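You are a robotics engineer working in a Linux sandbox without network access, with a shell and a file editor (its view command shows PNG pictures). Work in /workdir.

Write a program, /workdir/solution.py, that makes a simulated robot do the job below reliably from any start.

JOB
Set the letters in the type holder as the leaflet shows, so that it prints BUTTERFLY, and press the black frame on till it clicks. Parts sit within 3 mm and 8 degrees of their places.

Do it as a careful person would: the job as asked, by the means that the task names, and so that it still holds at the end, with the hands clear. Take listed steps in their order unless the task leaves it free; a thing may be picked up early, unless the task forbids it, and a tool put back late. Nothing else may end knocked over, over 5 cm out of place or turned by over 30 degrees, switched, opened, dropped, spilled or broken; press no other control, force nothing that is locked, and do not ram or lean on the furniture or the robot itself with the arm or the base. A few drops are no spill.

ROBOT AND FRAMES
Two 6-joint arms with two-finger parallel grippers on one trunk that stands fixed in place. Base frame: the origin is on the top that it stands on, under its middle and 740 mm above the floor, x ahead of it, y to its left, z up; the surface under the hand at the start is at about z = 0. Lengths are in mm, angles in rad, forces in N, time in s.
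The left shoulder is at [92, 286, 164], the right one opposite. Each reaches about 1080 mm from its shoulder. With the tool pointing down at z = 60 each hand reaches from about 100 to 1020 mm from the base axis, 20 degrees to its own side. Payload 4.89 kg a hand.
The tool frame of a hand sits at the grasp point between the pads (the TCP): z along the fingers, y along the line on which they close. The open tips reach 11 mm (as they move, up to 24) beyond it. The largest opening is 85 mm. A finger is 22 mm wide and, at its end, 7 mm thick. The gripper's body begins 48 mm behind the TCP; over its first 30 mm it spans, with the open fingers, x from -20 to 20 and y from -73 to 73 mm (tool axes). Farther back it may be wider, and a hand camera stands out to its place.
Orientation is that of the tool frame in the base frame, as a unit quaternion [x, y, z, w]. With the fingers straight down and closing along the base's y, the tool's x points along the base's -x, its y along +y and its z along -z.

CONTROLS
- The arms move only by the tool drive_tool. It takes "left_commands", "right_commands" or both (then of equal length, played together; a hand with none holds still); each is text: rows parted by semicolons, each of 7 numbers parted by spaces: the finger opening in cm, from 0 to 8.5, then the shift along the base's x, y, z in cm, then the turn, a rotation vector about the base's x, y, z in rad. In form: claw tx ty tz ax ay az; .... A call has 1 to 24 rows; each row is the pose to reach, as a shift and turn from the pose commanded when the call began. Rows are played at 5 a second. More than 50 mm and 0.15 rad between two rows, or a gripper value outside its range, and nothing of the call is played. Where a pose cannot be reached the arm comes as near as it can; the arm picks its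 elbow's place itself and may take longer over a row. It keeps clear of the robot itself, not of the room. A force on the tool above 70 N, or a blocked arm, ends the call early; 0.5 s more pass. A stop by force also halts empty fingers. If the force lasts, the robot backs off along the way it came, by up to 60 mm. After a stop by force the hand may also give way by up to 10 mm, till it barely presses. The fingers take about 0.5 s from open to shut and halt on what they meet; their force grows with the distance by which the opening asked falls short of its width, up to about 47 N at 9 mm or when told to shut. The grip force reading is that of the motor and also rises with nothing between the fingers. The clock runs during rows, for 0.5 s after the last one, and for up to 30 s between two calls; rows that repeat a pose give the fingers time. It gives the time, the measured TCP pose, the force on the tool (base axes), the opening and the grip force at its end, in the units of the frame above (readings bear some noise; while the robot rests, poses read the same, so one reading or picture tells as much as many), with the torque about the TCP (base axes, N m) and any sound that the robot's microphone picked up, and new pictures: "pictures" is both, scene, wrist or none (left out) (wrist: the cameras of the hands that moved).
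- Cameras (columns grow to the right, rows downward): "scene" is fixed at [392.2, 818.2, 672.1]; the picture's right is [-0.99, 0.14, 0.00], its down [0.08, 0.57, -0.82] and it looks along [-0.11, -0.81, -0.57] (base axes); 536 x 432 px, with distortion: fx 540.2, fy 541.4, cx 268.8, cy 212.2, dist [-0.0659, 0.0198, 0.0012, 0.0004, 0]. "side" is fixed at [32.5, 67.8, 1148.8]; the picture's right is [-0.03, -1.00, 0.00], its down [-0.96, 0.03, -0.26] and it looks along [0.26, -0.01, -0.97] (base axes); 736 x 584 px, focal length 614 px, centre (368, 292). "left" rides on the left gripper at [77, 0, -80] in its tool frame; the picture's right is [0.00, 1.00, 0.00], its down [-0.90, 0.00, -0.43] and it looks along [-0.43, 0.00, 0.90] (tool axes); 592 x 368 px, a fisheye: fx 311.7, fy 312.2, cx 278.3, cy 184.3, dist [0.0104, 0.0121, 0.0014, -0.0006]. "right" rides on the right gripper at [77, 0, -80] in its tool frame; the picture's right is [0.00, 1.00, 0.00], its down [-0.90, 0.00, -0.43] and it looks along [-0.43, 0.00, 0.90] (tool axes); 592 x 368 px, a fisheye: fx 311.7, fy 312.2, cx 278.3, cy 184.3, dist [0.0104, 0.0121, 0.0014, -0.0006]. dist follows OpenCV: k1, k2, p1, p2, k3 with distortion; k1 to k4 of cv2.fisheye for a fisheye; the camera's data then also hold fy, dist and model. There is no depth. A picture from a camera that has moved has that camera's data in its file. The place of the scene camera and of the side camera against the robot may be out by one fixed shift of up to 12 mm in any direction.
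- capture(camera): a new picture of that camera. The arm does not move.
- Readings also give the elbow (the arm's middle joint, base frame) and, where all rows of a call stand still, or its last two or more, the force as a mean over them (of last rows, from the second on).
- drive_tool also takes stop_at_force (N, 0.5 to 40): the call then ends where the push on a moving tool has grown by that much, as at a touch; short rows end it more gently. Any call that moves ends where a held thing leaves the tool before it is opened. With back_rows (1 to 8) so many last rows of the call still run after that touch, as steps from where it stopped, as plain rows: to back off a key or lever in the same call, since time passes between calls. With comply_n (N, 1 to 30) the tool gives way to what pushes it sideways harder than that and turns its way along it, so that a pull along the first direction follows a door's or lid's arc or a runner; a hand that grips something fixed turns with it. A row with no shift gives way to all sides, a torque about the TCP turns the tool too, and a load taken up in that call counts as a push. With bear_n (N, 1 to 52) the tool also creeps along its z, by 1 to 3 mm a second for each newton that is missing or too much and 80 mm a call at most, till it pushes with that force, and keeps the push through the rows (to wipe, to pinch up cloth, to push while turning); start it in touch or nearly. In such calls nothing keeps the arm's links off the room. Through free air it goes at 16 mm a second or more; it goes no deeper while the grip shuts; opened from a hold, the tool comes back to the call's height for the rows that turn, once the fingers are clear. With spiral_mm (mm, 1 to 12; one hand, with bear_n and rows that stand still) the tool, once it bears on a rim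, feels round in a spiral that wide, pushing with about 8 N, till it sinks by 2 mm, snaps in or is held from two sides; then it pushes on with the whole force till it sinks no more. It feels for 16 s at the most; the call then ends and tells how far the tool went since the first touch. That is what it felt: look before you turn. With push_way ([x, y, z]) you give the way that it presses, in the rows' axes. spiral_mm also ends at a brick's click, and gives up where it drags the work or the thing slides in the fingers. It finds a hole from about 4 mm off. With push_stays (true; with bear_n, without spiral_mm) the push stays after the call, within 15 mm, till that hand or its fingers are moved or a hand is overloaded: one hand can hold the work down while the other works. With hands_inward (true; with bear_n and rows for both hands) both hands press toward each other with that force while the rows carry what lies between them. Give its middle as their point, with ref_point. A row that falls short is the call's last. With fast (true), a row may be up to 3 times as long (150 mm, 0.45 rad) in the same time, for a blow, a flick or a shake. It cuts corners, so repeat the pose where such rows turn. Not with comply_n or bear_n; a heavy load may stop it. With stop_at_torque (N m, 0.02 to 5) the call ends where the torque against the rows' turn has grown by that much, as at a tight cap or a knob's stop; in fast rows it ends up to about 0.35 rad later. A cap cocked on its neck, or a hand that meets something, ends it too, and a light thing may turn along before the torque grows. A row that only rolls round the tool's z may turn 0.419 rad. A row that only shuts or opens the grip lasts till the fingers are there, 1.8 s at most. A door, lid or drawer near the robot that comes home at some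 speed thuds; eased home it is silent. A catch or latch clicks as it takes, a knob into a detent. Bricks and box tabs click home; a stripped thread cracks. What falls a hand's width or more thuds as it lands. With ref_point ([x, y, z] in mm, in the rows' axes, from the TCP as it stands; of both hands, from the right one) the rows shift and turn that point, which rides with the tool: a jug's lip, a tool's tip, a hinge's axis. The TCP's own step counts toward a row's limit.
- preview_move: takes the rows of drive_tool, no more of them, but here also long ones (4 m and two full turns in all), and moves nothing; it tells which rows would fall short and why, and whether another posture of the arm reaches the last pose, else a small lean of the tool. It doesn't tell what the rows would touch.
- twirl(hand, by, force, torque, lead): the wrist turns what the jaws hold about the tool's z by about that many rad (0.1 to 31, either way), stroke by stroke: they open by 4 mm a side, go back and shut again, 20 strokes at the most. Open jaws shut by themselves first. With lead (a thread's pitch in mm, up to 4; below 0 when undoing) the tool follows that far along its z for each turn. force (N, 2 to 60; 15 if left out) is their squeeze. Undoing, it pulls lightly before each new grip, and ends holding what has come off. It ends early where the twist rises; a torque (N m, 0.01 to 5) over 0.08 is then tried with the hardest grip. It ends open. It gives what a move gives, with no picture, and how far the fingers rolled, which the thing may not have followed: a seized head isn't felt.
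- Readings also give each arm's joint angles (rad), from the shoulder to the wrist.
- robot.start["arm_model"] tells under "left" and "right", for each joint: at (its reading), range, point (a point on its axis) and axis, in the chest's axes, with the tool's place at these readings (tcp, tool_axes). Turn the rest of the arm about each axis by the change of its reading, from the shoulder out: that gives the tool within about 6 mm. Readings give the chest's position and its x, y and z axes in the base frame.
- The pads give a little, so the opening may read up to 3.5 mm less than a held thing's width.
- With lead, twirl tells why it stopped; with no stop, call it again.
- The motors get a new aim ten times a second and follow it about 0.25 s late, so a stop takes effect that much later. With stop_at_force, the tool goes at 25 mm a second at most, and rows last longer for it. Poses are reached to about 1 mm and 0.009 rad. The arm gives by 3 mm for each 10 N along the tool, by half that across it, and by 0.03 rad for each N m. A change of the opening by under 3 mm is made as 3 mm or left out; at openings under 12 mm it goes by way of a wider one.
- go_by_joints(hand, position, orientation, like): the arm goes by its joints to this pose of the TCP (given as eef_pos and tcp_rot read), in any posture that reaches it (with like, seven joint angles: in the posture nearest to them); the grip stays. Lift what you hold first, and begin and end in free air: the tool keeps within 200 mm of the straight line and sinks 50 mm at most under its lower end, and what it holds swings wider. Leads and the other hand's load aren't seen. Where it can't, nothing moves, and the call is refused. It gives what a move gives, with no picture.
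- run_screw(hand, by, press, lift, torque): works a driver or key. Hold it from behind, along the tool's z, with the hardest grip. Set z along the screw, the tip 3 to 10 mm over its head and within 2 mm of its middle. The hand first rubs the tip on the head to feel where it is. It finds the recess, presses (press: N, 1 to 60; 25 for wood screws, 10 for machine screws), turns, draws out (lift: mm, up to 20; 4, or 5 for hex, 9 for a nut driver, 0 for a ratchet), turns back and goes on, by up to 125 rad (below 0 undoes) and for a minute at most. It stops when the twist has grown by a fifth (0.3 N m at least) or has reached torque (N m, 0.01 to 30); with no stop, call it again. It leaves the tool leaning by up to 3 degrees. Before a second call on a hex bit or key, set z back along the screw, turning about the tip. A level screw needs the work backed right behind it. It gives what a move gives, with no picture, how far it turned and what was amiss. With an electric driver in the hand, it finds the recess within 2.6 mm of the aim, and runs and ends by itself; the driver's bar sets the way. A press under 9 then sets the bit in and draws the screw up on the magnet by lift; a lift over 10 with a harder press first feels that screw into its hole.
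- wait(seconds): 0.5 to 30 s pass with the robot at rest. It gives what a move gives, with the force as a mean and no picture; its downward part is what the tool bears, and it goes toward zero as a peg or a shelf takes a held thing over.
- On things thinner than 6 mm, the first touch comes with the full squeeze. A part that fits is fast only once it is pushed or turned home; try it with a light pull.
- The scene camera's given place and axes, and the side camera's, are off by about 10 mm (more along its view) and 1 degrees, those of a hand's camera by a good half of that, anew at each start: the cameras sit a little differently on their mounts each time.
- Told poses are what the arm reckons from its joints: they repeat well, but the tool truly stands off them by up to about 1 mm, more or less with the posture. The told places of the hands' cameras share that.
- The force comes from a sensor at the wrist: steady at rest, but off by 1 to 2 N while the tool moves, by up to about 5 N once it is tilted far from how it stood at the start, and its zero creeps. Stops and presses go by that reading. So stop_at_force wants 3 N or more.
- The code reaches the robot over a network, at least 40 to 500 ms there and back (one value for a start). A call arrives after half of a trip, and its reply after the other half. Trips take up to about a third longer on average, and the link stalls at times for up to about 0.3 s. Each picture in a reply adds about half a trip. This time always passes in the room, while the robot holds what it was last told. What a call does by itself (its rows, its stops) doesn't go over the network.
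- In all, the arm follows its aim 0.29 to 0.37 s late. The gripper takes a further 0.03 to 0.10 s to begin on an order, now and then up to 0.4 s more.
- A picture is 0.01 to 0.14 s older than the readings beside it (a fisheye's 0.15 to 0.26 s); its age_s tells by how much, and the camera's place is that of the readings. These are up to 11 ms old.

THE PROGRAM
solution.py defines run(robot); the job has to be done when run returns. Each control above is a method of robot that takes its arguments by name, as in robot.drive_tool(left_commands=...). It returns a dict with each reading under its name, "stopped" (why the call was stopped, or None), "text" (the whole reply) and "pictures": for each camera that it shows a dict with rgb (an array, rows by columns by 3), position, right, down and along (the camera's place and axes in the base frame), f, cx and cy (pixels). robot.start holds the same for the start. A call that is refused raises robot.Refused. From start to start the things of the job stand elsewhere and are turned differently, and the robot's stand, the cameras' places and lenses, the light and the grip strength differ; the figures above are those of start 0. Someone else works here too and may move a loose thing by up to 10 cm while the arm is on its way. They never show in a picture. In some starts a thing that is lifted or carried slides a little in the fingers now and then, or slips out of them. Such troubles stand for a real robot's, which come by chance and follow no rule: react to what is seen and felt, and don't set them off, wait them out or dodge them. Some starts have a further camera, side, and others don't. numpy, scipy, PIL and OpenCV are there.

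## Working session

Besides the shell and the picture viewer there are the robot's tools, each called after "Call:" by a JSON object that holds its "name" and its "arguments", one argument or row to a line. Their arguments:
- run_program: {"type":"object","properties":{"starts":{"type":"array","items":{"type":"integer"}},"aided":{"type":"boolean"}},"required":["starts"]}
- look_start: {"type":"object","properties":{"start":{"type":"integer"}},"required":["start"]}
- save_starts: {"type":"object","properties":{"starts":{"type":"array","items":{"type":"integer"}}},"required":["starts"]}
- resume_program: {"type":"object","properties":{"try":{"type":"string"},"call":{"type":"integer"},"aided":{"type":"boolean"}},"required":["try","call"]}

Start 0 reads:
clock: 0.0
left_eef_pos: [573.7, 403.7, 344.3]
left_tcp_rot: [0.001, 1.0, -0.001, -0.001]
left_force: [0.0, 0.0, 0.0]
left_torque: [0.0, 0.0, 0.0]
left_finger_gap: 85.1
left_grip_force: 0.0
left_joint angles: [-0.234, 0.01, 0.0, 1.567, 1.576, 1.569, -0.236]
left_elbow: [66.1, 413.9, 588.9]
right_eef_pos: [534.5, -170.4, 329.2]
right_tcp_rot: [0.0, 1.0, 0.0, 0.0]
right_force: [0.0, 0.0, 0.0]
right_torque: [0.0, 0.0, 0.0]
right_finger_gap: 85.1
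right_grip_force: 0.0
right_joint angles: [0.232, 0.065, 0.0, 1.55, 1.613, 1.571, 0.232]
right_elbow: [85.0, -407.0, 587.8]
chest position: [0.1, -0.0, 164.1]
chest axes: [[1.0, 0.0, 0.0], [0.0, 1.0, 0.0], [0.0, 0.0, 1.0]]
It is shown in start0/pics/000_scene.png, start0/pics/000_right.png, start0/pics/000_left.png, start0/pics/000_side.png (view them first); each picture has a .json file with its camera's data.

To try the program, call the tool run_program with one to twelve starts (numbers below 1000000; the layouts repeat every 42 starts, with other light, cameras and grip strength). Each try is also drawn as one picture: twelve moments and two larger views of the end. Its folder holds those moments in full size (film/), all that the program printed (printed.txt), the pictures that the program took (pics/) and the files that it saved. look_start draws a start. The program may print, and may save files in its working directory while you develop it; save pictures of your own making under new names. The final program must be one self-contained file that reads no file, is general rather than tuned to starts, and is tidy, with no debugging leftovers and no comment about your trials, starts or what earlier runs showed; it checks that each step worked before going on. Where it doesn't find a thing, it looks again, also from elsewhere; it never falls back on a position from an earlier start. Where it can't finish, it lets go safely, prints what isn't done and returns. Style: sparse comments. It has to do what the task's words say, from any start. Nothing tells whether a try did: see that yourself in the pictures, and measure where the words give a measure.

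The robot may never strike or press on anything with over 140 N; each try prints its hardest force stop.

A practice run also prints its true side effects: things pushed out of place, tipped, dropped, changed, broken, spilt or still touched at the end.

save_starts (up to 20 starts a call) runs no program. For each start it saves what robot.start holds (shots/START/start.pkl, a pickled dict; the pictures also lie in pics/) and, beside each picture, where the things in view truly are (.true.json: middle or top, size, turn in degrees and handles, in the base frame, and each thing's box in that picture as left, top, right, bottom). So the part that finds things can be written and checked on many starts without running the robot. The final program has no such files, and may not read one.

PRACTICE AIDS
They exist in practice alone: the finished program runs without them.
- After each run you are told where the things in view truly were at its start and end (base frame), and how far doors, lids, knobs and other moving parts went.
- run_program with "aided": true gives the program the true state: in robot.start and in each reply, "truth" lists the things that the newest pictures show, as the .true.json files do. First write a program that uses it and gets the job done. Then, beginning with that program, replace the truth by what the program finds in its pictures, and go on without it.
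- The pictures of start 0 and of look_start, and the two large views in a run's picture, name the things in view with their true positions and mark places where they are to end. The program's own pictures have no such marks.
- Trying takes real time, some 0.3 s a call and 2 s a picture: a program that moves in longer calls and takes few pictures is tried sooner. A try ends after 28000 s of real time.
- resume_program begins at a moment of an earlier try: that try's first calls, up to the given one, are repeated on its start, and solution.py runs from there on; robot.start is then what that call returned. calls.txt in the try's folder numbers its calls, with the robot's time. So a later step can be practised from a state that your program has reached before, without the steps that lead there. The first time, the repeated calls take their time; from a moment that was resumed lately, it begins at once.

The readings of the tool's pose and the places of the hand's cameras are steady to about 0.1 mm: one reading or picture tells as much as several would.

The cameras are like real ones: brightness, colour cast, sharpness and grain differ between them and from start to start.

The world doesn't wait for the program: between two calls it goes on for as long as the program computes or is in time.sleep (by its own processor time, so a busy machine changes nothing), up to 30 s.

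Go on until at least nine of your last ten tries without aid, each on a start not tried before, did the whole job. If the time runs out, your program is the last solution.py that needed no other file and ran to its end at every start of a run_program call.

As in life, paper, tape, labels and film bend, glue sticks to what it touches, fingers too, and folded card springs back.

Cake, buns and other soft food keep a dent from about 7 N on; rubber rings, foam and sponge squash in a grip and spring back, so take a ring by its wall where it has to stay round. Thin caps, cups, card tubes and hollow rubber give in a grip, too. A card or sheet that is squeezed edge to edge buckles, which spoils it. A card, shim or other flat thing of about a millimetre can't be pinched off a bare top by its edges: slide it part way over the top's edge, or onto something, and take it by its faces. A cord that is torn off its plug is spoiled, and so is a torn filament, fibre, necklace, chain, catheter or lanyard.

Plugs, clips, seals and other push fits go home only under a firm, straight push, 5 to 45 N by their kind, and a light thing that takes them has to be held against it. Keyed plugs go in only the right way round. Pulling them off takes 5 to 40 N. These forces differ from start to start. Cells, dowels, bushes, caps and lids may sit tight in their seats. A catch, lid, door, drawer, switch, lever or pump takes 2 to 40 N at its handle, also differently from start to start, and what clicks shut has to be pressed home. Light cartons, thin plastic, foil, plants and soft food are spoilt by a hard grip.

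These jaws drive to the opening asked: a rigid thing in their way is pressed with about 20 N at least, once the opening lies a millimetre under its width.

```bash
cd /workdir; ls -laR . | head -50; cat start0/pics/*.json | head -150; nproc; free -g; python3 -c "import cv2, numpy, scipy, PIL; print(cv2.__version__, numpy.__version__, scipy.__version__, PIL.__version__)"
```

```text
.:
total 16
drwxr-xr-x  4 agent agent 4096 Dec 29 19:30 .
drwxr-xr-x 22 root  root  4096 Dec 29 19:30 ..
drwxr-xr-x  2 agent agent 4096 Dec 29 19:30 pics
drwxr-xr-x  3 agent agent 4096 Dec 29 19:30 start0

./pics:
total 8
drwxr-xr-x 2 agent agent 4096 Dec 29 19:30 .
drwxr-xr-x 4 agent agent 4096 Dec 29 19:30 ..

./start0:
total 12
drwxr-xr-x 3 agent agent 4096 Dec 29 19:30 .
drwxr-xr-x 4 agent agent 4096 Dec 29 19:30 ..
drwxr-xr-x 2 agent agent 4096 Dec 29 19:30 pics

./start0/pics:
total 1636
drwxr-xr-x 2 agent agent   4096 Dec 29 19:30 .
drwxr-xr-x 3 agent agent   4096 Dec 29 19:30 ..
-rw-r--r-- 1 agent agent    266 Jan  1  1970 000_left.json
-rw-r--r-- 1 agent agent 334828 Jan  1  1970 000_left.png
-rw-r--r-- 1 agent agent    271 Jan  1  1970 000_right.json
-rw-r--r-- 1 agent agent 328123 Jan  1  1970 000_right.png
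-rw-r--r-- 1 agent agent    272 Jan  1  1970 000_scene.json
-rw-r--r-- 1 agent agent 296887 Jan  1  1970 000_scene.png
-rw-r--r-- 1 agent agent    195 Jan  1  1970 000_side.json
-rw-r--r-- 1 agent agent 682097 Jan  1  1970 000_side.png
{"position": [496.5, 404.8, 424.5], "right": [0.0022, 1.0, -0.0024], "down": [0.9029, -0.0009, 0.43], "along": [0.43, -0.0031, -0.9029], "f": 311.7, "cx": 278.3, "cy": 184.3, "fy": 312.2, "dist": [0.0104, 0.0121, 0.0014, -0.0006], "model": "fisheye", "age_s": 0.251}{"position": [457.8, -170.6, 409.3], "right": [0.0012, 1.0, -0.0001], "down": [0.9025, -0.0011, 0.4307], "along": [0.4307, -0.0007, -0.9025], "f": 311.7, "cx": 278.3, "cy": 184.3, "fy": 312.2, "dist": [0.0104, 0.0121, 0.0014, -0.0006], "model": "fisheye", "age_s": 0.212}{"position": [392.2, 818.2, 672.1], "right": [-0.9902, 0.1393, 0.0], "down": [0.0798, 0.567, -0.8199], "along": [-0.1142, -0.8119, -0.5725], "f": 540.2, "cx": 268.8, "cy": 212.2, "fy": 541.4, "dist": [-0.0659, 0.0198, 0.0012, 0.0004, 0], "model": "radial", "age_s": 0.103}{"position": [32.5, 67.8, 1148.8], "right": [-0.0335, -0.9994, 0.0], "down": [-0.9647, 0.0324, -0.2615], "along": [0.2614, -0.0088, -0.9652], "f": 613.6, "cx": 368.0, "cy": 292.0, "age_s": 0.125}2
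               total        used        free      shared  buff/cache   available
Mem:               3           0           3           0           0           3
Swap:              0           0           0
4.12.0 2.3.5 1.16.1 12.3.0
```

View /workdir/start0/pics/000_scene.png

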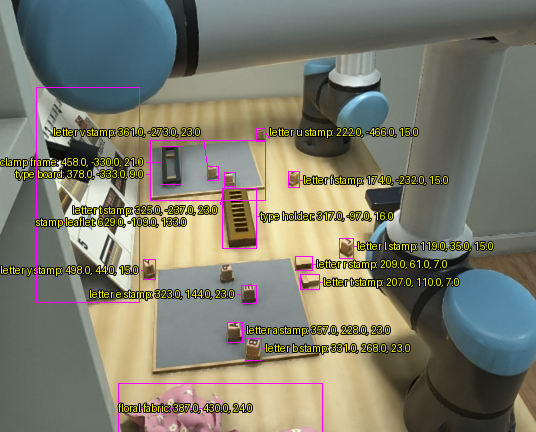

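View /workdir/start0/pics/000_right.png

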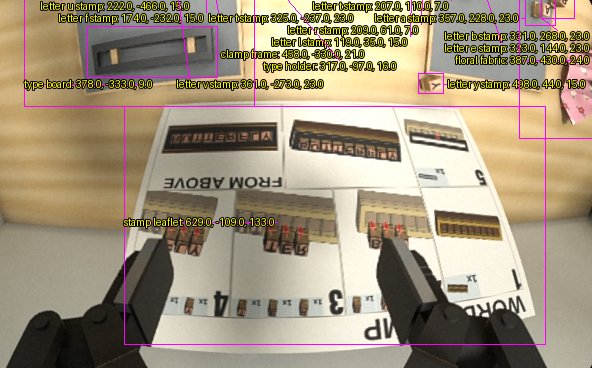

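View /workdir/start0/pics/000_left.png

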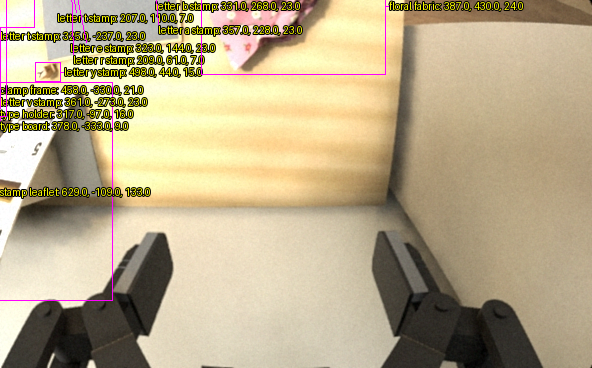

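View /workdir/start0/pics/000_side.png

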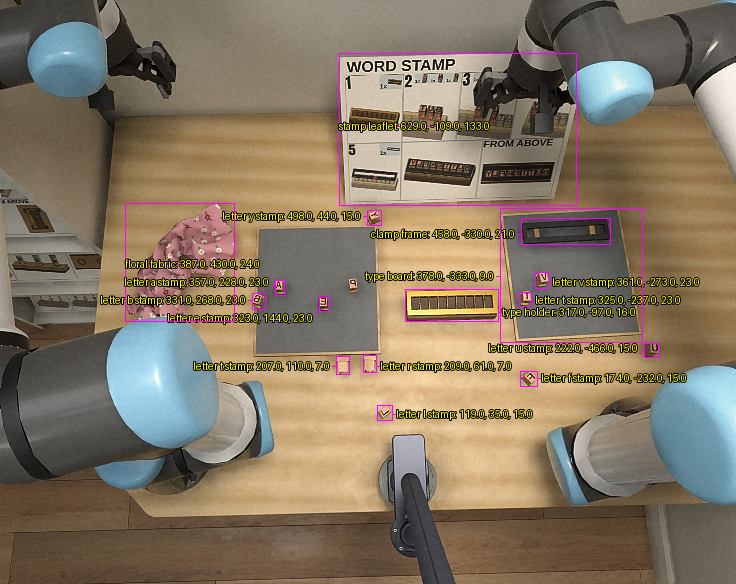

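Call:
{"name": "save_starts", "arguments": {
  "starts": [0,1,2,3,4,5,6,7,8,9,10,11,12,13,14,15,16,17,18,19]
}}

```text
shots/0: start.pkl, pics/000_scene.true.json, pics/000_right.true.json, pics/000_left.true.json, pics/000_side.true.json
shots/1: start.pkl, pics/000_scene.true.json, pics/000_right.true.json, pics/000_left.true.json, pics/000_side.true.json
shots/2: start.pkl, pics/000_scene.true.json, pics/000_right.true.json, pics/000_left.true.json, pics/000_side.true.json
shots/3: start.pkl, pics/000_scene.true.json, pics/000_right.true.json, pics/000_left.true.json, pics/000_side.true.json
shots/4: start.pkl, pics/000_scene.true.json, pics/000_right.true.json, pics/000_left.true.json, pics/000_side.true.json
shots/5: start.pkl, pics/000_scene.true.json, pics/000_right.true.json, pics/000_left.true.json, pics/000_side.true.json
shots/6: start.pkl, pics/000_scene.true.json, pics/000_right.true.json, pics/000_left.true.json, pics/000_side.true.json
shots/7: start.pkl, pics/000_scene.true.json, pics/000_right.true.json, pics/000_left.true.json, pics/000_side.true.json
shots/8: start.pkl, pics/000_scene.true.json, pics/000_right.true.json, pics/000_left.true.json, pics/000_side.true.json
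shots/9: start.pkl, pics/000_scene.true.json, pics/000_right.true.json, pics/000_left.true.json, pics/000_side.true.json
shots/10: start.pkl, pics/000_scene.true.json, pics/000_right.true.json, pics/000_left.true.json, pics/000_side.true.json
shots/11: start.pkl, pics/000_scene.true.json, pics/000_right.true.json, pics/000_left.true.json, pics/000_side.true.json
shots/12: start.pkl, pics/000_scene.true.json, pics/000_right.true.json, pics/000_left.true.json, pics/000_side.true.json
shots/13: start.pkl, pics/000_scene.true.json, pics/000_right.true.json, pics/000_left.true.json, pics/000_side.true.json
shots/14: start.pkl, pics/000_scene.true.json, pics/000_right.true.json, pics/000_left.true.json, pics/000_side.true.json
shots/15: start.pkl, pics/000_scene.true.json, pics/000_right.true.json, pics/000_left.true.json, pics/000_side.true.json
shots/16: start.pkl, pics/000_scene.true.json, pics/000_right.true.json, pics/000_left.true.json, pics/000_side.true.json
shots/17: start.pkl, pics/000_scene.true.json, pics/000_right.true.json, pics/000_left.true.json, pics/000_side.true.json
shots/18: start.pkl, pics/000_scene.true.json, pics/000_right.true.json, pics/000_left.true.json, pics/000_side.true.json
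shots/19: start.pkl, pics/000_scene.true.json, pics/000_right.true.json, pics/000_left.true.json, pics/000_side.true.json
```

Call:
{"name": "look_start", "arguments": {
  "start": 1
}}

```text
clock: 0.0
left_eef_pos: [428.8, 461.8, 252.4]
left_tcp_rot: [0.0, 1.0, 0.0, 0.0]
left_force: [0.0, 0.0, 0.0]
left_torque: [0.0, 0.0, 0.0]
left_finger_gap: 85.2
left_grip_force: 0.1
left_joint angles: [-0.482, -0.335, 0.0, 2.087, 1.754, 1.571, -0.482]
left_elbow: [-60.0, 348.9, 564.8]
right_eef_pos: [473.4, 33.8, 277.6]
right_tcp_rot: [-0.001, 1.0, 0.0, 0.0]
right_force: [0.0, 0.0, 0.0]
right_torque: [0.0, 0.0, 0.0]
right_finger_gap: 85.2
right_grip_force: 0.1
right_joint angles: [0.611, 0.264, 0.0, 1.447, 1.71, 1.571, 0.611]
right_elbow: [147.1, -350.9, 574.0]
chest position: [0.1, -0.1, 163.8]
chest axes: [[1.0, 0.0, 0.0], [0.0, 1.0, 0.0], [0.0, 0.0, 1.0]]
pictures: runs/002_start1/pics/000_scene.png, runs/002_start1/pics/000_right.png, runs/002_start1/pics/000_left.png, runs/002_start1/pics/000_side.png
```

```bash
cd /workdir; cat shots/0/pics/000_side.true.json | python3 -m json.tool --compact | head -c 8000; echo; python3 -c "
import pickle
s=pickle.load(open('shots/0/start.pkl','rb'))
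for k,v in s.items():
    if k=='pictures':
        for c,p in v.items(): print(c,{a:(b.shape if a=='rgb' else b) for a,b in p.items()})
    else: print(k,repr(v))
"
```

```text
{"time_s":0.0,"things":[{"name":"letter b stamp","centre":[331.0,268.0,23.0],"size":[14.0,24.0,31.0],"yaw":-110.0,"tilt":0,"foot_top_z":[8.0,39.0],"box":[252,293,265,309]},{"name":"letter u stamp","centre":[222.0,-466.0,15.0],"size":[14.0,24.0,31.0],"yaw":-95.0,"tilt":0,"foot_top_z":[0.0,31.0],"box":[644,343,659,357]},{"name":"letter t stamp","centre":[207.0,110.0,7.0],"size":[14.0,24.0,31.0],"yaw":-178.0,"tilt":90,"foot_top_z":[0.0,14.0],"box":[336,356,349,374]},{"name":"letter t stamp","centre":[325.0,-237.0,23.0],"size":[14.0,24.0,31.0],"yaw":-92.0,"tilt":0,"foot_top_z":[8.0,39.0],"box":[519,292,531,306]},{"name":"letter e stamp","centre":[323.0,144.0,23.0],"size":[14.0,24.0,31.0],"yaw":-92.0,"tilt":0,"foot_top_z":[8.0,39.0],"box":[319,297,328,311]},{"name":"letter r stamp","centre":[209.0,61.0,7.0],"size":[14.0,24.0,31.0],"yaw":6.0,"tilt":90,"foot_top_z":[0.0,14.0],"box":[363,355,376,372]},{"name":"letter f stamp","centre":[174.0,-232.0,15.0],"size":[14.0,24.0,31.0],"yaw":-49.0,"tilt":0,"foot_top_z":[0.0,31.0],"box":[520,371,537,386]},{"name":"letter l stamp","centre":[119.0,35.0,15.0],"size":[14.0,24.0,31.0],"yaw":-146.0,"tilt":0,"foot_top_z":[0.0,31.0],"box":[377,405,392,420]},{"name":"letter y stamp","centre":[498.0,44.0,15.0],"size":[14.0,24.0,31.0],"yaw":-158.0,"tilt":0,"foot_top_z":[0.0,31.0],"box":[367,210,381,225]},{"name":"clamp frame","centre":[458.0,-330.0,21.0],"size":[168.0,42.0,8.0],"yaw":-88.0,"tilt":0,"foot_top_z":[17.0,25.0],"box":[521,218,610,244]},{"name":"stamp leaflet","centre":[629.0,-109.0,133.0],"size":[420.0,193.0,265.0],"yaw":-90.0,"tilt":0,"foot_top_z":[0.0,265.0],"box":[339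,53,576,205]},{"name":"letter v stamp","centre":[361.0,-273.0,23.0],"size":[14.0,24.0,31.0],"yaw":-83.0,"tilt":0,"foot_top_z":[8.0,39.0],"box":[535,272,548,288]},{"name":"floral fabric","centre":[387.0,430.0,24.0],"corners":[[256.0,438.0,0.0],[457.0,320.0,18.0],[530.0,353.0,31.0],[320.0,520.0,5.0]],"top_z":66.0,"own_corners":[[320.0,520.0,5.0],[261.0,424.0,0.0],[400.0,341.0,26.0],[510.0,343.0,1.0]],"lies_open":0.23,"box":[125,203,234,321]},{"name":"type holder","centre":[317.0,-97.0,16.0],"size":[170.0,56.0,32.0],"yaw":-90.0,"tilt":0,"foot_top_z":[0.0,32.0],"box":[405,289,498,321]},{"name":"type board","centre":[378.0,-333.0,9.0],"size":[240.0,260.0,17.0],"yaw":-88.0,"tilt":0,"foot_top_z":[0.0,17.0],"box":[500,208,642,342]},{"name":"letter a stamp","centre":[357.0,228.0,23.0],"size":[14.0,24.0,31.0],"yaw":-90.0,"tilt":0,"foot_top_z":[8.0,39.0],"box":[275,280,284,295]}]}

stopped None
text 'clock: 0.0\nleft_eef_pos: [573.7, 403.7, 344.3]\nleft_tcp_rot: [0.001, 1.0, -0.001, -0.001]\nleft_force: [0.0, 0.0, 0.0]\nleft_torque: [0.0, 0.0, 0.0]\nleft_finger_gap: 85.1\nleft_grip_force: 0.0\nleft_joint angles: [-0.234, 0.01, 0.0, 1.567, 1.576, 1.569, -0.236]\nleft_elbow: [66.1, 413.9, 588.9]\nright_eef_pos: [534.5, -170.4, 329.2]\nright_tcp_rot: [0.0, 1.0, 0.0, 0.0]\nright_force: [0.0, 0.0, 0.0]\nright_torque: [0.0, 0.0, 0.0]\nright_finger_gap: 85.1\nright_grip_force: 0.0\nright_joint angles: [0.232, 0.065, 0.0, 1.55, 1.613, 1.571, 0.232]\nright_elbow: [85.0, -407.0, 587.8]\nchest position: [0.1, -0.0, 164.1]\nchest axes: [[1.0, 0.0, 0.0], [0.0, 1.0, 0.0], [0.0, 0.0, 1.0]]'
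clock 0.0
left_eef_pos [573.7, 403.7, 344.3]
left_tcp_rot [0.001, 1.0, -0.001, -0.001]
left_force [0.0, 0.0, 0.0]
left_torque [0.0, 0.0, 0.0]
left_finger_gap 85.1
left_grip_force 0.0
left_joint angles [-0.234, 0.01, 0.0, 1.567, 1.576, 1.569, -0.236]
left_elbow [66.1, 413.9, 588.9]
right_eef_pos [534.5, -170.4, 329.2]
right_tcp_rot [0.0, 1.0, 0.0, 0.0]
right_force [0.0, 0.0, 0.0]
right_torque [0.0, 0.0, 0.0]
right_finger_gap 85.1
right_grip_force 0.0
right_joint angles [0.232, 0.065, 0.0, 1.55, 1.613, 1.571, 0.232]
right_elbow [85.0, -407.0, 587.8]
chest position [0.1, -0.0, 164.1]
chest axes [[1.0, 0.0, 0.0], [0.0, 1.0, 0.0], [0.0, 0.0, 1.0]]
scene {'position': array([392.2, 818.2, 672.1]), 'right': array([-0.9902,  0.1393,  0.    ]), 'down': array([ 0.0798,  0.567 , -0.8199]), 'along': array([-0.1142, -0.8119, -0.5725]), 'f': 540.2, 'cx': 268.8, 'cy': 212.2, 'fy': 541.4, 'dist': array([-0.0659,  0.0198,  0.0012,  0.0004,  0.    ]), 'model': 'radial', 'age_s': 0.103, 'rgb': (432, 536, 3)}
right {'position': array([ 457.8, -170.6,  409.3]), 'right': array([ 1.2e-03,  1.0e+00, -1.0e-04]), 'down': array([ 0.9025, -0.0011,  0.4307]), 'along': array([ 4.307e-01, -7.000e-04, -9.025e-01]), 'f': 311.7, 'cx': 278.3, 'cy': 184.3, 'fy': 312.2, 'dist': array([ 0.0104,  0.0121,  0.0014, -0.0006]), 'model': 'fisheye', 'age_s': 0.212, 'rgb': (368, 592, 3)}
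left {'position': array([496.5, 404.8, 424.5]), 'right': array([ 0.0022,  1.    , -0.0024]), 'down': array([ 9.029e-01, -9.000e-04,  4.300e-01]), 'along': array([ 0.43  , -0.0031, -0.9029]), 'f': 311.7, 'cx': 278.3, 'cy': 184.3, 'fy': 312.2, 'dist': array([ 0.0104,  0.0121,  0.0014, -0.0006]), 'model': 'fisheye', 'age_s': 0.251, 'rgb': (368, 592, 3)}
side {'position': array([  32.5,   67.8, 1148.8]), 'right': array([-0.0335, -0.9994,  0.    ]), 'down': array([-0.9647,  0.0324, -0.2615]), 'along': array([ 0.2614, -0.0088, -0.9652]), 'f': 613.6, 'cx': 368.0, 'cy': 292.0, 'age_s': 0.125, 'rgb': (584, 736, 3)}
arm_model {'left': {'at': [-0.23318, 0.01047, 0.0, 1.56678, 1.57533, 1.56888, -0.23492], 'range': [[-2.96706, 2.96706], [-1.65806, 1.95477], [0.0, 0.0], [0.03491, 2.86234], [-1.15192, 4.76475], [-2.96706, 2.96706], [-3.05433, 3.05433]], 'point': [[60.0, 420.0, 0.0], [91.9, 285.7, 0.0], [91.9, 285.7, 0.0], [66.0, 414.2, 425.0], [447.3, 504.8, 422.5], [476.7, 381.2, 422.5], [573.8, 404.1, 322.3]], 'axis': [[0.0, 0.0, -1.0], [-0.2311, 0.9729, 0.0], [0.0, 0.0, 0.0], [-0.2311, 0.9729, 0.0], [0.2311, -0.9729, 0.0], [0.9729, 0.2311, -0.0018], [0.0014, 0.0022, 1.0]], 'slides': [False, False, False, False, False, False, False], 'tcp': [573.7, 403.8, 180.3], 'tool_axes': [[-1.0, 0.0017, 0.0014], [0.0017, 1.0, -0.0022], [-0.0014, -0.0022, -1.0]]}, 'right': {'at': [0.23143, 0.06493, 0.0, 1.54898, 1.61356, 1.57045, 0.23213], 'range': [[-2.96706, 2.96706], [-1.65806, 1.95477], [0.0, 0.0], [0.03491, 2.86234], [-1.15192, 4.76475], [-2.96706, 2.96706], [-3.05433, 3.05433]], 'point': [[60.0, -420.0, 0.0], [28.3, -285.7, 0.0], [28.3, -285.7, 0.0], [85.3, -406.9, 424.1], [466.4, -317.0, 407.2], [437.3, -193.4, 407.2], [534.6, -170.4, 307.2]], 'axis': [[0.0, 0.0, 1.0], [-0.2294, 0.9733, 0.0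], [0.0, 0.0, 0.0], [-0.2294, 0.9733, 0.0], [0.2294, -0.9733, 0.0], [-0.9733, -0.2294, 0.0004], [-0.0005, 0.0003, -1.0]], 'slides': [False, False, False, False, False, False, False], 'tcp': [534.5, -170.4, 165.1], 'tool_axes': [[-1.0, 0.0007, 0.0005], [0.0007, 1.0, 0.0003], [-0.0005, 0.0003, -1.0]]}}
```

View /workdir/runs/002_start1/pics/000_side.png

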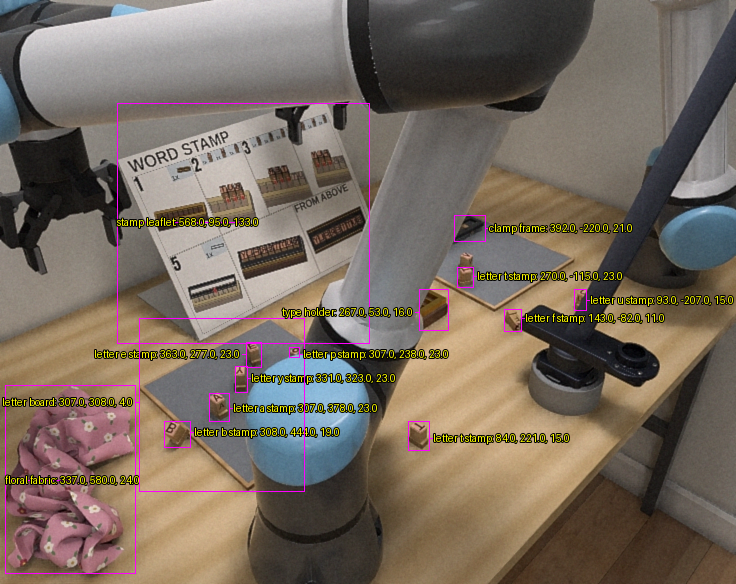

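Call:
{"name": "save_starts", "arguments": {
  "starts": [20,21,22,23,24,25,26,27,28,29,30,31,32,33,34,35,36,37,38,39]
}}

```text
shots/20: start.pkl, pics/000_scene.true.json, pics/000_right.true.json, pics/000_left.true.json, pics/000_side.true.json
shots/21: start.pkl, pics/000_scene.true.json, pics/000_right.true.json, pics/000_left.true.json, pics/000_side.true.json
shots/22: start.pkl, pics/000_scene.true.json, pics/000_right.true.json, pics/000_left.true.json, pics/000_side.true.json
shots/23: start.pkl, pics/000_scene.true.json, pics/000_right.true.json, pics/000_left.true.json, pics/000_side.true.json
shots/24: start.pkl, pics/000_scene.true.json, pics/000_right.true.json, pics/000_left.true.json, pics/000_side.true.json
shots/25: start.pkl, pics/000_scene.true.json, pics/000_right.true.json, pics/000_left.true.json, pics/000_side.true.json
shots/26: start.pkl, pics/000_scene.true.json, pics/000_right.true.json, pics/000_left.true.json, pics/000_side.true.json
shots/27: start.pkl, pics/000_scene.true.json, pics/000_right.true.json, pics/000_left.true.json, pics/000_side.true.json
shots/28: start.pkl, pics/000_scene.true.json, pics/000_right.true.json, pics/000_left.true.json, pics/000_side.true.json
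shots/29: start.pkl, pics/000_scene.true.json, pics/000_right.true.json, pics/000_left.true.json, pics/000_side.true.json
shots/30: start.pkl, pics/000_scene.true.json, pics/000_right.true.json, pics/000_left.true.json, pics/000_side.true.json
shots/31: start.pkl, pics/000_scene.true.json, pics/000_right.true.json, pics/000_left.true.json, pics/000_side.true.json
shots/32: start.pkl, pics/000_scene.true.json, pics/000_right.true.json, pics/000_left.true.json, pics/000_side.true.json
shots/33: start.pkl, pics/000_scene.true.json, pics/000_right.true.json, pics/000_left.true.json, pics/000_side.true.json
shots/34: start.pkl, pics/000_scene.true.json, pics/000_right.true.json, pics/000_left.true.json, pics/000_side.true.json
shots/35: start.pkl, pics/000_scene.true.json, pics/000_right.true.json, pics/000_left.true.json, pics/000_side.true.json
shots/36: start.pkl, pics/000_scene.true.json, pics/000_right.true.json, pics/000_left.true.json, pics/000_side.true.json
shots/37: start.pkl, pics/000_scene.true.json, pics/000_right.true.json, pics/000_left.true.json, pics/000_side.true.json
shots/38: start.pkl, pics/000_scene.true.json, pics/000_right.true.json, pics/000_left.true.json, pics/000_side.true.json
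shots/39: start.pkl, pics/000_scene.true.json, pics/000_right.true.json, pics/000_left.true.json, pics/000_side.true.json
```

Call:
{"name": "save_starts", "arguments": {
  "starts": [40,41,42,43,44,45]
}}

```text
shots/40: start.pkl, pics/000_scene.true.json, pics/000_right.true.json, pics/000_left.true.json, pics/000_side.true.json
shots/41: start.pkl, pics/000_scene.true.json, pics/000_right.true.json, pics/000_left.true.json, pics/000_side.true.json
shots/42: start.pkl, pics/000_scene.true.json, pics/000_right.true.json, pics/000_left.true.json, pics/000_side.true.json
shots/43: start.pkl, pics/000_scene.true.json, pics/000_right.true.json, pics/000_left.true.json, pics/000_side.true.json
shots/44: start.pkl, pics/000_scene.true.json, pics/000_right.true.json, pics/000_left.true.json, pics/000_side.true.json
shots/45: start.pkl, pics/000_scene.true.json, pics/000_right.true.json, pics/000_left.true.json, pics/000_side.true.json
```

```bash
cd /workdir; cat > tr.py <<'E'
import json,glob,pickle,sys
def truth(s):
    d={}
    for f in glob.glob(f'shots/{s}/pics/*.true.json'):
        for t in json.load(open(f))['things']:
            d[(t['name'],tuple(t['centre']))]=t
    return [d[k] for k in sorted(d)]
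if __name__=='__main__':
    for s in map(int,sys.argv[1:]):
        st=pickle.load(open(f'shots/{s}/start.pkl','rb'))
        print('---',s,list(st['pictures']),st['left_eef_pos'],st['right_eef_pos'],st['chest position'])
        for t in truth(s):
            print('  ',t['name'],t['centre'],t.get('size') if 'letter' not in t['name'] or 'board' in t['name'] else '',t.get('yaw'),t.get('tilt'),t.get('foot_top_z'),{k:v for k,v in t.items() if k not in('name','centre','size','yaw','tilt','foot_top_z','box','corners','own_corners')})
E
python3 tr.py 0 1 2 3 4 5 6 7
```

```text
--- 0 ['scene', 'right', 'left', 'side'] [573.7, 403.7, 344.3] [534.5, -170.4, 329.2] [0.1, -0.0, 164.1]
   clamp frame [458.0, -330.0, 21.0] [168.0, 42.0, 8.0] -88.0 0 [17.0, 25.0] {}
   floral fabric [387.0, 430.0, 24.0] None None None None {'top_z': 66.0, 'lies_open': 0.23}
   letter a stamp [357.0, 228.0, 23.0]  -90.0 0 [8.0, 39.0] {}
   letter b stamp [331.0, 268.0, 23.0]  -110.0 0 [8.0, 39.0] {}
   letter e stamp [323.0, 144.0, 23.0]  -92.0 0 [8.0, 39.0] {}
   letter f stamp [174.0, -232.0, 15.0]  -49.0 0 [0.0, 31.0] {}
   letter l stamp [119.0, 35.0, 15.0]  -146.0 0 [0.0, 31.0] {}
   letter r stamp [209.0, 61.0, 7.0]  6.0 90 [0.0, 14.0] {}
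   letter t stamp [207.0, 110.0, 7.0]  -178.0 90 [0.0, 14.0] {}
   letter t stamp [325.0, -237.0, 23.0]  -92.0 0 [8.0, 39.0] {}
   letter u stamp [222.0, -466.0, 15.0]  -95.0 0 [0.0, 31.0] {}
   letter v stamp [361.0, -273.0, 23.0]  -83.0 0 [8.0, 39.0] {}
   letter y stamp [498.0, 44.0, 15.0]  -158.0 0 [0.0, 31.0] {}
   stamp leaflet [629.0, -109.0, 133.0] [420.0, 193.0, 265.0] -90.0 0 [0.0, 265.0] {}
   type board [378.0, -333.0, 9.0] [240.0, 260.0, 17.0] -88.0 0 [0.0, 17.0] {}
   type holder [317.0, -97.0, 16.0] [170.0, 56.0, 32.0] -90.0 0 [0.0, 32.0] {}
--- 1 ['scene', 'right', 'left', 'side'] [428.8, 461.8, 252.4] [473.4, 33.8, 277.6] [0.1, -0.1, 163.8]
   clamp frame [392.0, -220.0, 21.0] [168.0, 42.0, 8.0] -92.0 0 [17.0, 25.0] {}
   floral fabric [337.0, 580.0, 24.0] None None None None {'top_z': 66.0, 'lies_open': 0.23}
   letter a stamp [307.0, 378.0, 23.0]  -90.0 0 [8.0, 39.0] {}
   letter b stamp [308.0, 444.0, 19.0]  18.0 23 [0.0, 37.0] {}
   letter board [307.0, 308.0, 4.0] [240.0, 260.0, 8.0] -90.0 0 [0.0, 8.0] {}
   letter e stamp [363.0, 277.0, 23.0]  74.0 0 [8.0, 39.0] {}
   letter f stamp [143.0, -82.0, 11.0]  65.0 99 [-3.0, 25.0] {}
   letter l stamp [206.0, 301.0, 23.0]  47.0 0 [8.0, 39.0] {}
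   letter p stamp [307.0, 238.0, 23.0]  -83.0 0 [8.0, 39.0] {}
   letter r stamp [199.0, 206.0, 23.0]  -57.0 0 [8.0, 39.0] {}
   letter t stamp [84.0, 221.0, 15.0]  93.0 0 [0.0, 31.0] {}
   letter t stamp [270.0, -115.0, 23.0]  -27.0 0 [8.0, 39.0] {}
   letter u stamp [93.0, -207.0, 15.0]  -178.0 0 [0.0, 31.0] {}
   letter y stamp [331.0, 323.0, 23.0]  52.0 0 [8.0, 39.0] {}
   stamp leaflet [568.0, 95.0, 133.0] [420.0, 193.0, 265.0] -89.0 0 [0.0, 265.0] {}
   type holder [267.0, 53.0, 16.0] [170.0, 56.0, 32.0] -90.0 0 [0.0, 32.0] {}
--- 2 ['scene', 'right', 'left', 'side'] [508.6, 580.7, 334.7] [471.5, 56.1, 255.8] [-0.1, -0.1, 164.1]
   clamp frame [458.0, -258.0, 21.0] [168.0, 42.0, 8.0] -88.0 0 [17.0, 25.0] {}
   floral fabric [387.0, 530.0, 24.0] None None None None {'top_z': 66.0, 'lies_open': 0.23}
   letter b stamp [410.0, 291.0, 23.0]  19.0 0 [8.0, 39.0] {}
   letter board [356.0, 268.0, 4.0] [240.0, 260.0, 8.0] -87.0 0 [0.0, 8.0] {}
   letter e stamp [359.0, 385.0, 23.0]  -173.0 0 [8.0, 39.0] {}
   letter f stamp [214.0, -126.0, 15.0]  -26.0 0 [0.0, 31.0] {}
   letter l stamp [254.0, 124.0, 15.0]  68.0 0 [0.0, 31.0] {}
   letter p stamp [360.0, 198.0, 23.0]  -80.0 0 [8.0, 39.0] {}
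   letter r stamp [160.0, 170.0, 15.0]  -32.0 0 [0.0, 31.0] {}
   letter t stamp [227.0, 409.0, 7.0]  134.0 90 [0.0, 14.0] {}
   letter t stamp [398.0, -236.0, 23.0]  49.0 0 [8.0, 39.0] {}
   letter u stamp [82.0, -280.0, 15.0]  48.0 0 [0.0, 31.0] {}
   letter v stamp [362.0, -201.0, 23.0]  -83.0 0 [8.0, 39.0] {}
   letter y stamp [469.0, 253.0, 23.0]  107.0 0 [8.0, 39.0] {}
   stamp leaflet [624.0, 6.0, 133.0] [420.0, 193.0, 265.0] -90.0 0 [0.0, 265.0] {}
   type holder [317.0, 3.0, 16.0] [170.0, 56.0, 32.0] -90.0 0 [0.0, 32.0] {}
--- 3 ['scene', 'right', 'left', 'side'] [538.6, 158.3, 291.8] [568.4, -299.3, 292.2] [0.0, -0.0, 164.0]
   clamp frame [444.0, -368.0, 21.0] [168.0, 42.0, 8.0] -91.0 0 [17.0, 25.0] {}
   letter a stamp [378.0, 230.0, 23.0]  -96.0 0 [8.0, 39.0] {}
   letter b stamp [374.0, 46.0, 23.0]  39.0 0 [8.0, 39.0] {}
   letter board [371.0, 160.0, 4.0] [240.0, 260.0, 8.0] -96.0 0 [0.0, 8.0] {}
   letter e stamp [480.0, 11.0, 7.0]  88.0 90 [0.0, 14.0] {}
   letter f stamp [243.0, -306.0, 23.0]  79.0 0 [8.0, 39.0] {}
   letter l stamp [148.0, 26.0, 15.0]  9.0 0 [0.0, 31.0] {}
   letter p stamp [364.0, 90.0, 23.0]  -89.0 0 [8.0, 39.0] {}
   letter r stamp [246.0, 92.0, 23.0]  17.0 0 [8.0, 39.0] {}
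   letter t stamp [256.0, 20.0, 7.0]  -34.0 90 [0.0, 14.0] {}
   letter t stamp [476.0, -225.0, 7.0]  -118.0 90 [0.0, 14.0] {}
   letter u stamp [188.0, -373.0, 15.0]  70.0 0 [0.0, 31.0] {}
   letter v stamp [351.0, -306.0, 23.0]  -86.0 0 [8.0, 39.0] {}
   letter y stamp [345.0, 127.0, 23.0]  -90.0 0 [8.0, 39.0] {}
   stamp leaflet [630.0, -107.0, 133.0] [420.0, 193.0, 265.0] -91.0 0 [0.0, 265.0] {}
   type board [364.0, -367.0, 9.0] [240.0, 260.0, 17.0] -91.0 0 [0.0, 17.0] {}
--- 4 ['scene', 'right', 'left', 'side'] [400.0, 508.9, 338.1] [387.8, 16.3, 334.4] [-0.1, 0.0, 164.0]
   clamp frame [411.0, -267.0, 21.0] [168.0, 42.0, 8.0] -89.0 0 [17.0, 25.0] {}
   floral fabric [337.0, 530.0, 24.0] None None None None {'top_z': 66.0, 'lies_open': 0.23}
   letter a stamp [316.0, 337.0, 23.0]  -94.0 0 [8.0, 39.0] {}
   letter b stamp [434.0, 280.0, 23.0]  152.0 0 [8.0, 39.0] {}
   letter e stamp [254.0, 390.0, 23.0]  145.0 0 [8.0, 39.0] {}
   letter f stamp [215.0, -195.0, 23.0]  16.0 0 [8.0, 39.0] {}
   letter l stamp [138.0, 183.0, 7.0]  45.0 90 [0.0, 14.0] {}
   letter p stamp [306.0, 197.0, 23.0]  -87.0 0 [8.0, 39.0] {}
   letter r stamp [154.0, 223.0, 7.0]  -179.0 90 [0.0, 14.0] {}
   letter t stamp [235.0, 316.0, 23.0]  -71.0 0 [8.0, 39.0] {}
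   letter t stamp [288.0, -264.0, 23.0]  86.0 0 [8.0, 39.0] {}
   letter u stamp [148.0, -242.0, 15.0]  -117.0 0 [0.0, 31.0] {}
   letter v stamp [315.0, -208.0, 23.0]  -84.0 0 [8.0, 39.0] {}
   letter y stamp [336.0, 124.0, 15.0]  113.0 0 [0.0, 31.0] {}
   stamp leaflet [578.0, 7.0, 133.0] [420.0, 193.0, 265.0] -90.0 0 [0.0, 265.0] {}
   type holder [267.0, 3.0, 16.0] [170.0, 56.0, 32.0] -90.0 0 [0.0, 32.0] {}
--- 5 ['scene', 'right', 'left', 'side'] [510.5, 452.3, 313.2] [559.0, -47.8, 292.0] [0.1, -0.1, 163.9]
   clamp frame [453.0, -281.0, 21.0] [168.0, 42.0, 8.0] -94.0 0 [17.0, 25.0] {}
   floral fabric [386.0, 530.0, 24.0] None None None None {'top_z': 66.0, 'lies_open': 0.23}
   letter a stamp [351.0, 345.0, 23.0]  -84.0 0 [8.0, 39.0] {}
   letter b stamp [470.0, 390.0, 23.0]  -151.0 0 [8.0, 39.0] {}
   letter board [359.0, 275.0, 4.0] [240.0, 260.0, 8.0] -84.0 0 [0.0, 8.0] {}
   letter e stamp [412.0, 183.0, 23.0]  -149.0 0 [8.0, 39.0] {}
   letter f stamp [194.0, -219.0, 15.0]  63.0 0 [0.0, 31.0] {}
   letter l stamp [237.0, 130.0, 15.0]  43.0 0 [0.0, 31.0] {}
   letter r stamp [108.0, 155.0, 15.0]  -55.0 0 [0.0, 31.0] {}
   letter t stamp [211.0, 220.0, 7.0]  -121.0 90 [0.0, 14.0] {}
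   letter t stamp [363.0, -371.0, 23.0]  -8.0 0 [8.0, 39.0] {}
   letter u stamp [286.0, -239.0, 23.0]  52.0 0 [8.0, 39.0] {}
   letter v stamp [363.0, -214.0, 23.0]  -89.0 0 [8.0, 39.0] {}
   letter y stamp [451.0, 129.0, 15.0]  49.0 0 [0.0, 31.0] {}
   stamp leaflet [627.0, 3.0, 133.0] [420.0, 193.0, 265.0] -90.0 0 [0.0, 265.0] {}
   type holder [317.0, 3.0, 16.0] [170.0, 56.0, 32.0] -90.0 0 [0.0, 32.0] {}
--- 6 ['scene', 'right', 'left', 'side'] [497.0, 373.2, 250.1] [551.6, -102.7, 339.1] [-0.0, -0.1, 164.1]
   clamp frame [387.0, -302.0, 21.0] [168.0, 42.0, 8.0] -90.0 0 [17.0, 25.0] {}
   floral fabric [337.0, 480.0, 24.0] None None None None {'top_z': 66.0, 'lies_open': 0.23}
   letter a stamp [307.0, 278.0, 23.0]  -90.0 0 [8.0, 39.0] {}
   letter b stamp [345.0, 269.0, 23.0]  141.0 0 [8.0, 39.0] {}
   letter board [307.0, 208.0, 4.0] [240.0, 260.0, 8.0] -90.0 0 [0.0, 8.0] {}
   letter e stamp [244.0, 104.0, 23.0]  -124.0 0 [8.0, 39.0] {}
   letter f stamp [205.0, -260.0, 23.0]  -22.0 0 [8.0, 39.0] {}
   letter l stamp [102.0, 128.0, 15.0]  165.0 0 [0.0, 31.0] {}
   letter p stamp [307.0, 138.0, 23.0]  -83.0 0 [8.0, 39.0] {}
   letter r stamp [238.0, 258.0, 23.0]  1.0 0 [8.0, 39.0] {}
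   letter t stamp [199.0, 255.0, 23.0]  134.0 0 [8.0, 39.0] {}
   letter t stamp [281.0, -385.0, 23.0]  100.0 0 [8.0, 39.0] {}
   letter u stamp [162.0, -354.0, 15.0]  -103.0 0 [0.0, 31.0] {}
   letter v stamp [292.0, -242.0, 23.0]  -85.0 0 [8.0, 39.0] {}
   letter y stamp [433.0, 100.0, 23.0]  -119.0 0 [8.0, 39.0] {}
   stamp leaflet [576.0, -68.0, 133.0] [420.0, 193.0, 265.0] -89.0 0 [0.0, 265.0] {}
--- 7 ['scene', 'right', 'left', 'side'] [492.1, 611.5, 299.6] [471.6, 51.9, 245.4] [0.2, 0.1, 164.0]
   clamp frame [323.0, -228.0, 21.0] [168.0, 42.0, 8.0] -89.0 0 [17.0, 25.0] {}
   floral fabric [287.0, 580.0, 24.0] None None None None {'top_z': 66.0, 'lies_open': 0.23}
   letter b stamp [228.0, 353.0, 23.0]  -116.0 0 [8.0, 39.0] {}
   letter board [269.0, 292.0, 4.0] [240.0, 260.0, 8.0] -88.0 0 [0.0, 8.0] {}
   letter e stamp [347.0, 214.0, 23.0]  109.0 0 [8.0, 39.0] {}
   letter f stamp [79.0, -113.0, 15.0]  140.0 0 [0.0, 31.0] {}
   letter l stamp [174.0, 334.0, 23.0]  101.0 0 [8.0, 39.0] {}
   letter p stamp [270.0, 222.0, 23.0]  -81.0 0 [8.0, 39.0] {}
   letter r stamp [94.0, 283.0, 11.0]  -96.0 99 [-3.0, 25.0] {}
   letter t stamp [182.0, 265.0, 23.0]  -159.0 0 [8.0, 39.0] {}
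   letter t stamp [369.0, -133.0, 23.0]  -12.0 0 [8.0, 39.0] {}
   letter u stamp [56.0, -225.0, 15.0]  80.0 0 [0.0, 31.0] {}
   letter v stamp [227.0, -170.0, 23.0]  -84.0 0 [8.0, 39.0] {}
   letter y stamp [437.0, 297.0, 11.0]  92.0 99 [-3.0, 25.0] {}
   stamp leaflet [522.0, 8.0, 133.0] [420.0, 193.0, 265.0] -89.0 0 [0.0, 265.0] {}
   type holder [217.0, 53.0, 16.0] [170.0, 56.0, 32.0] -90.0 0 [0.0, 32.0] {}
```

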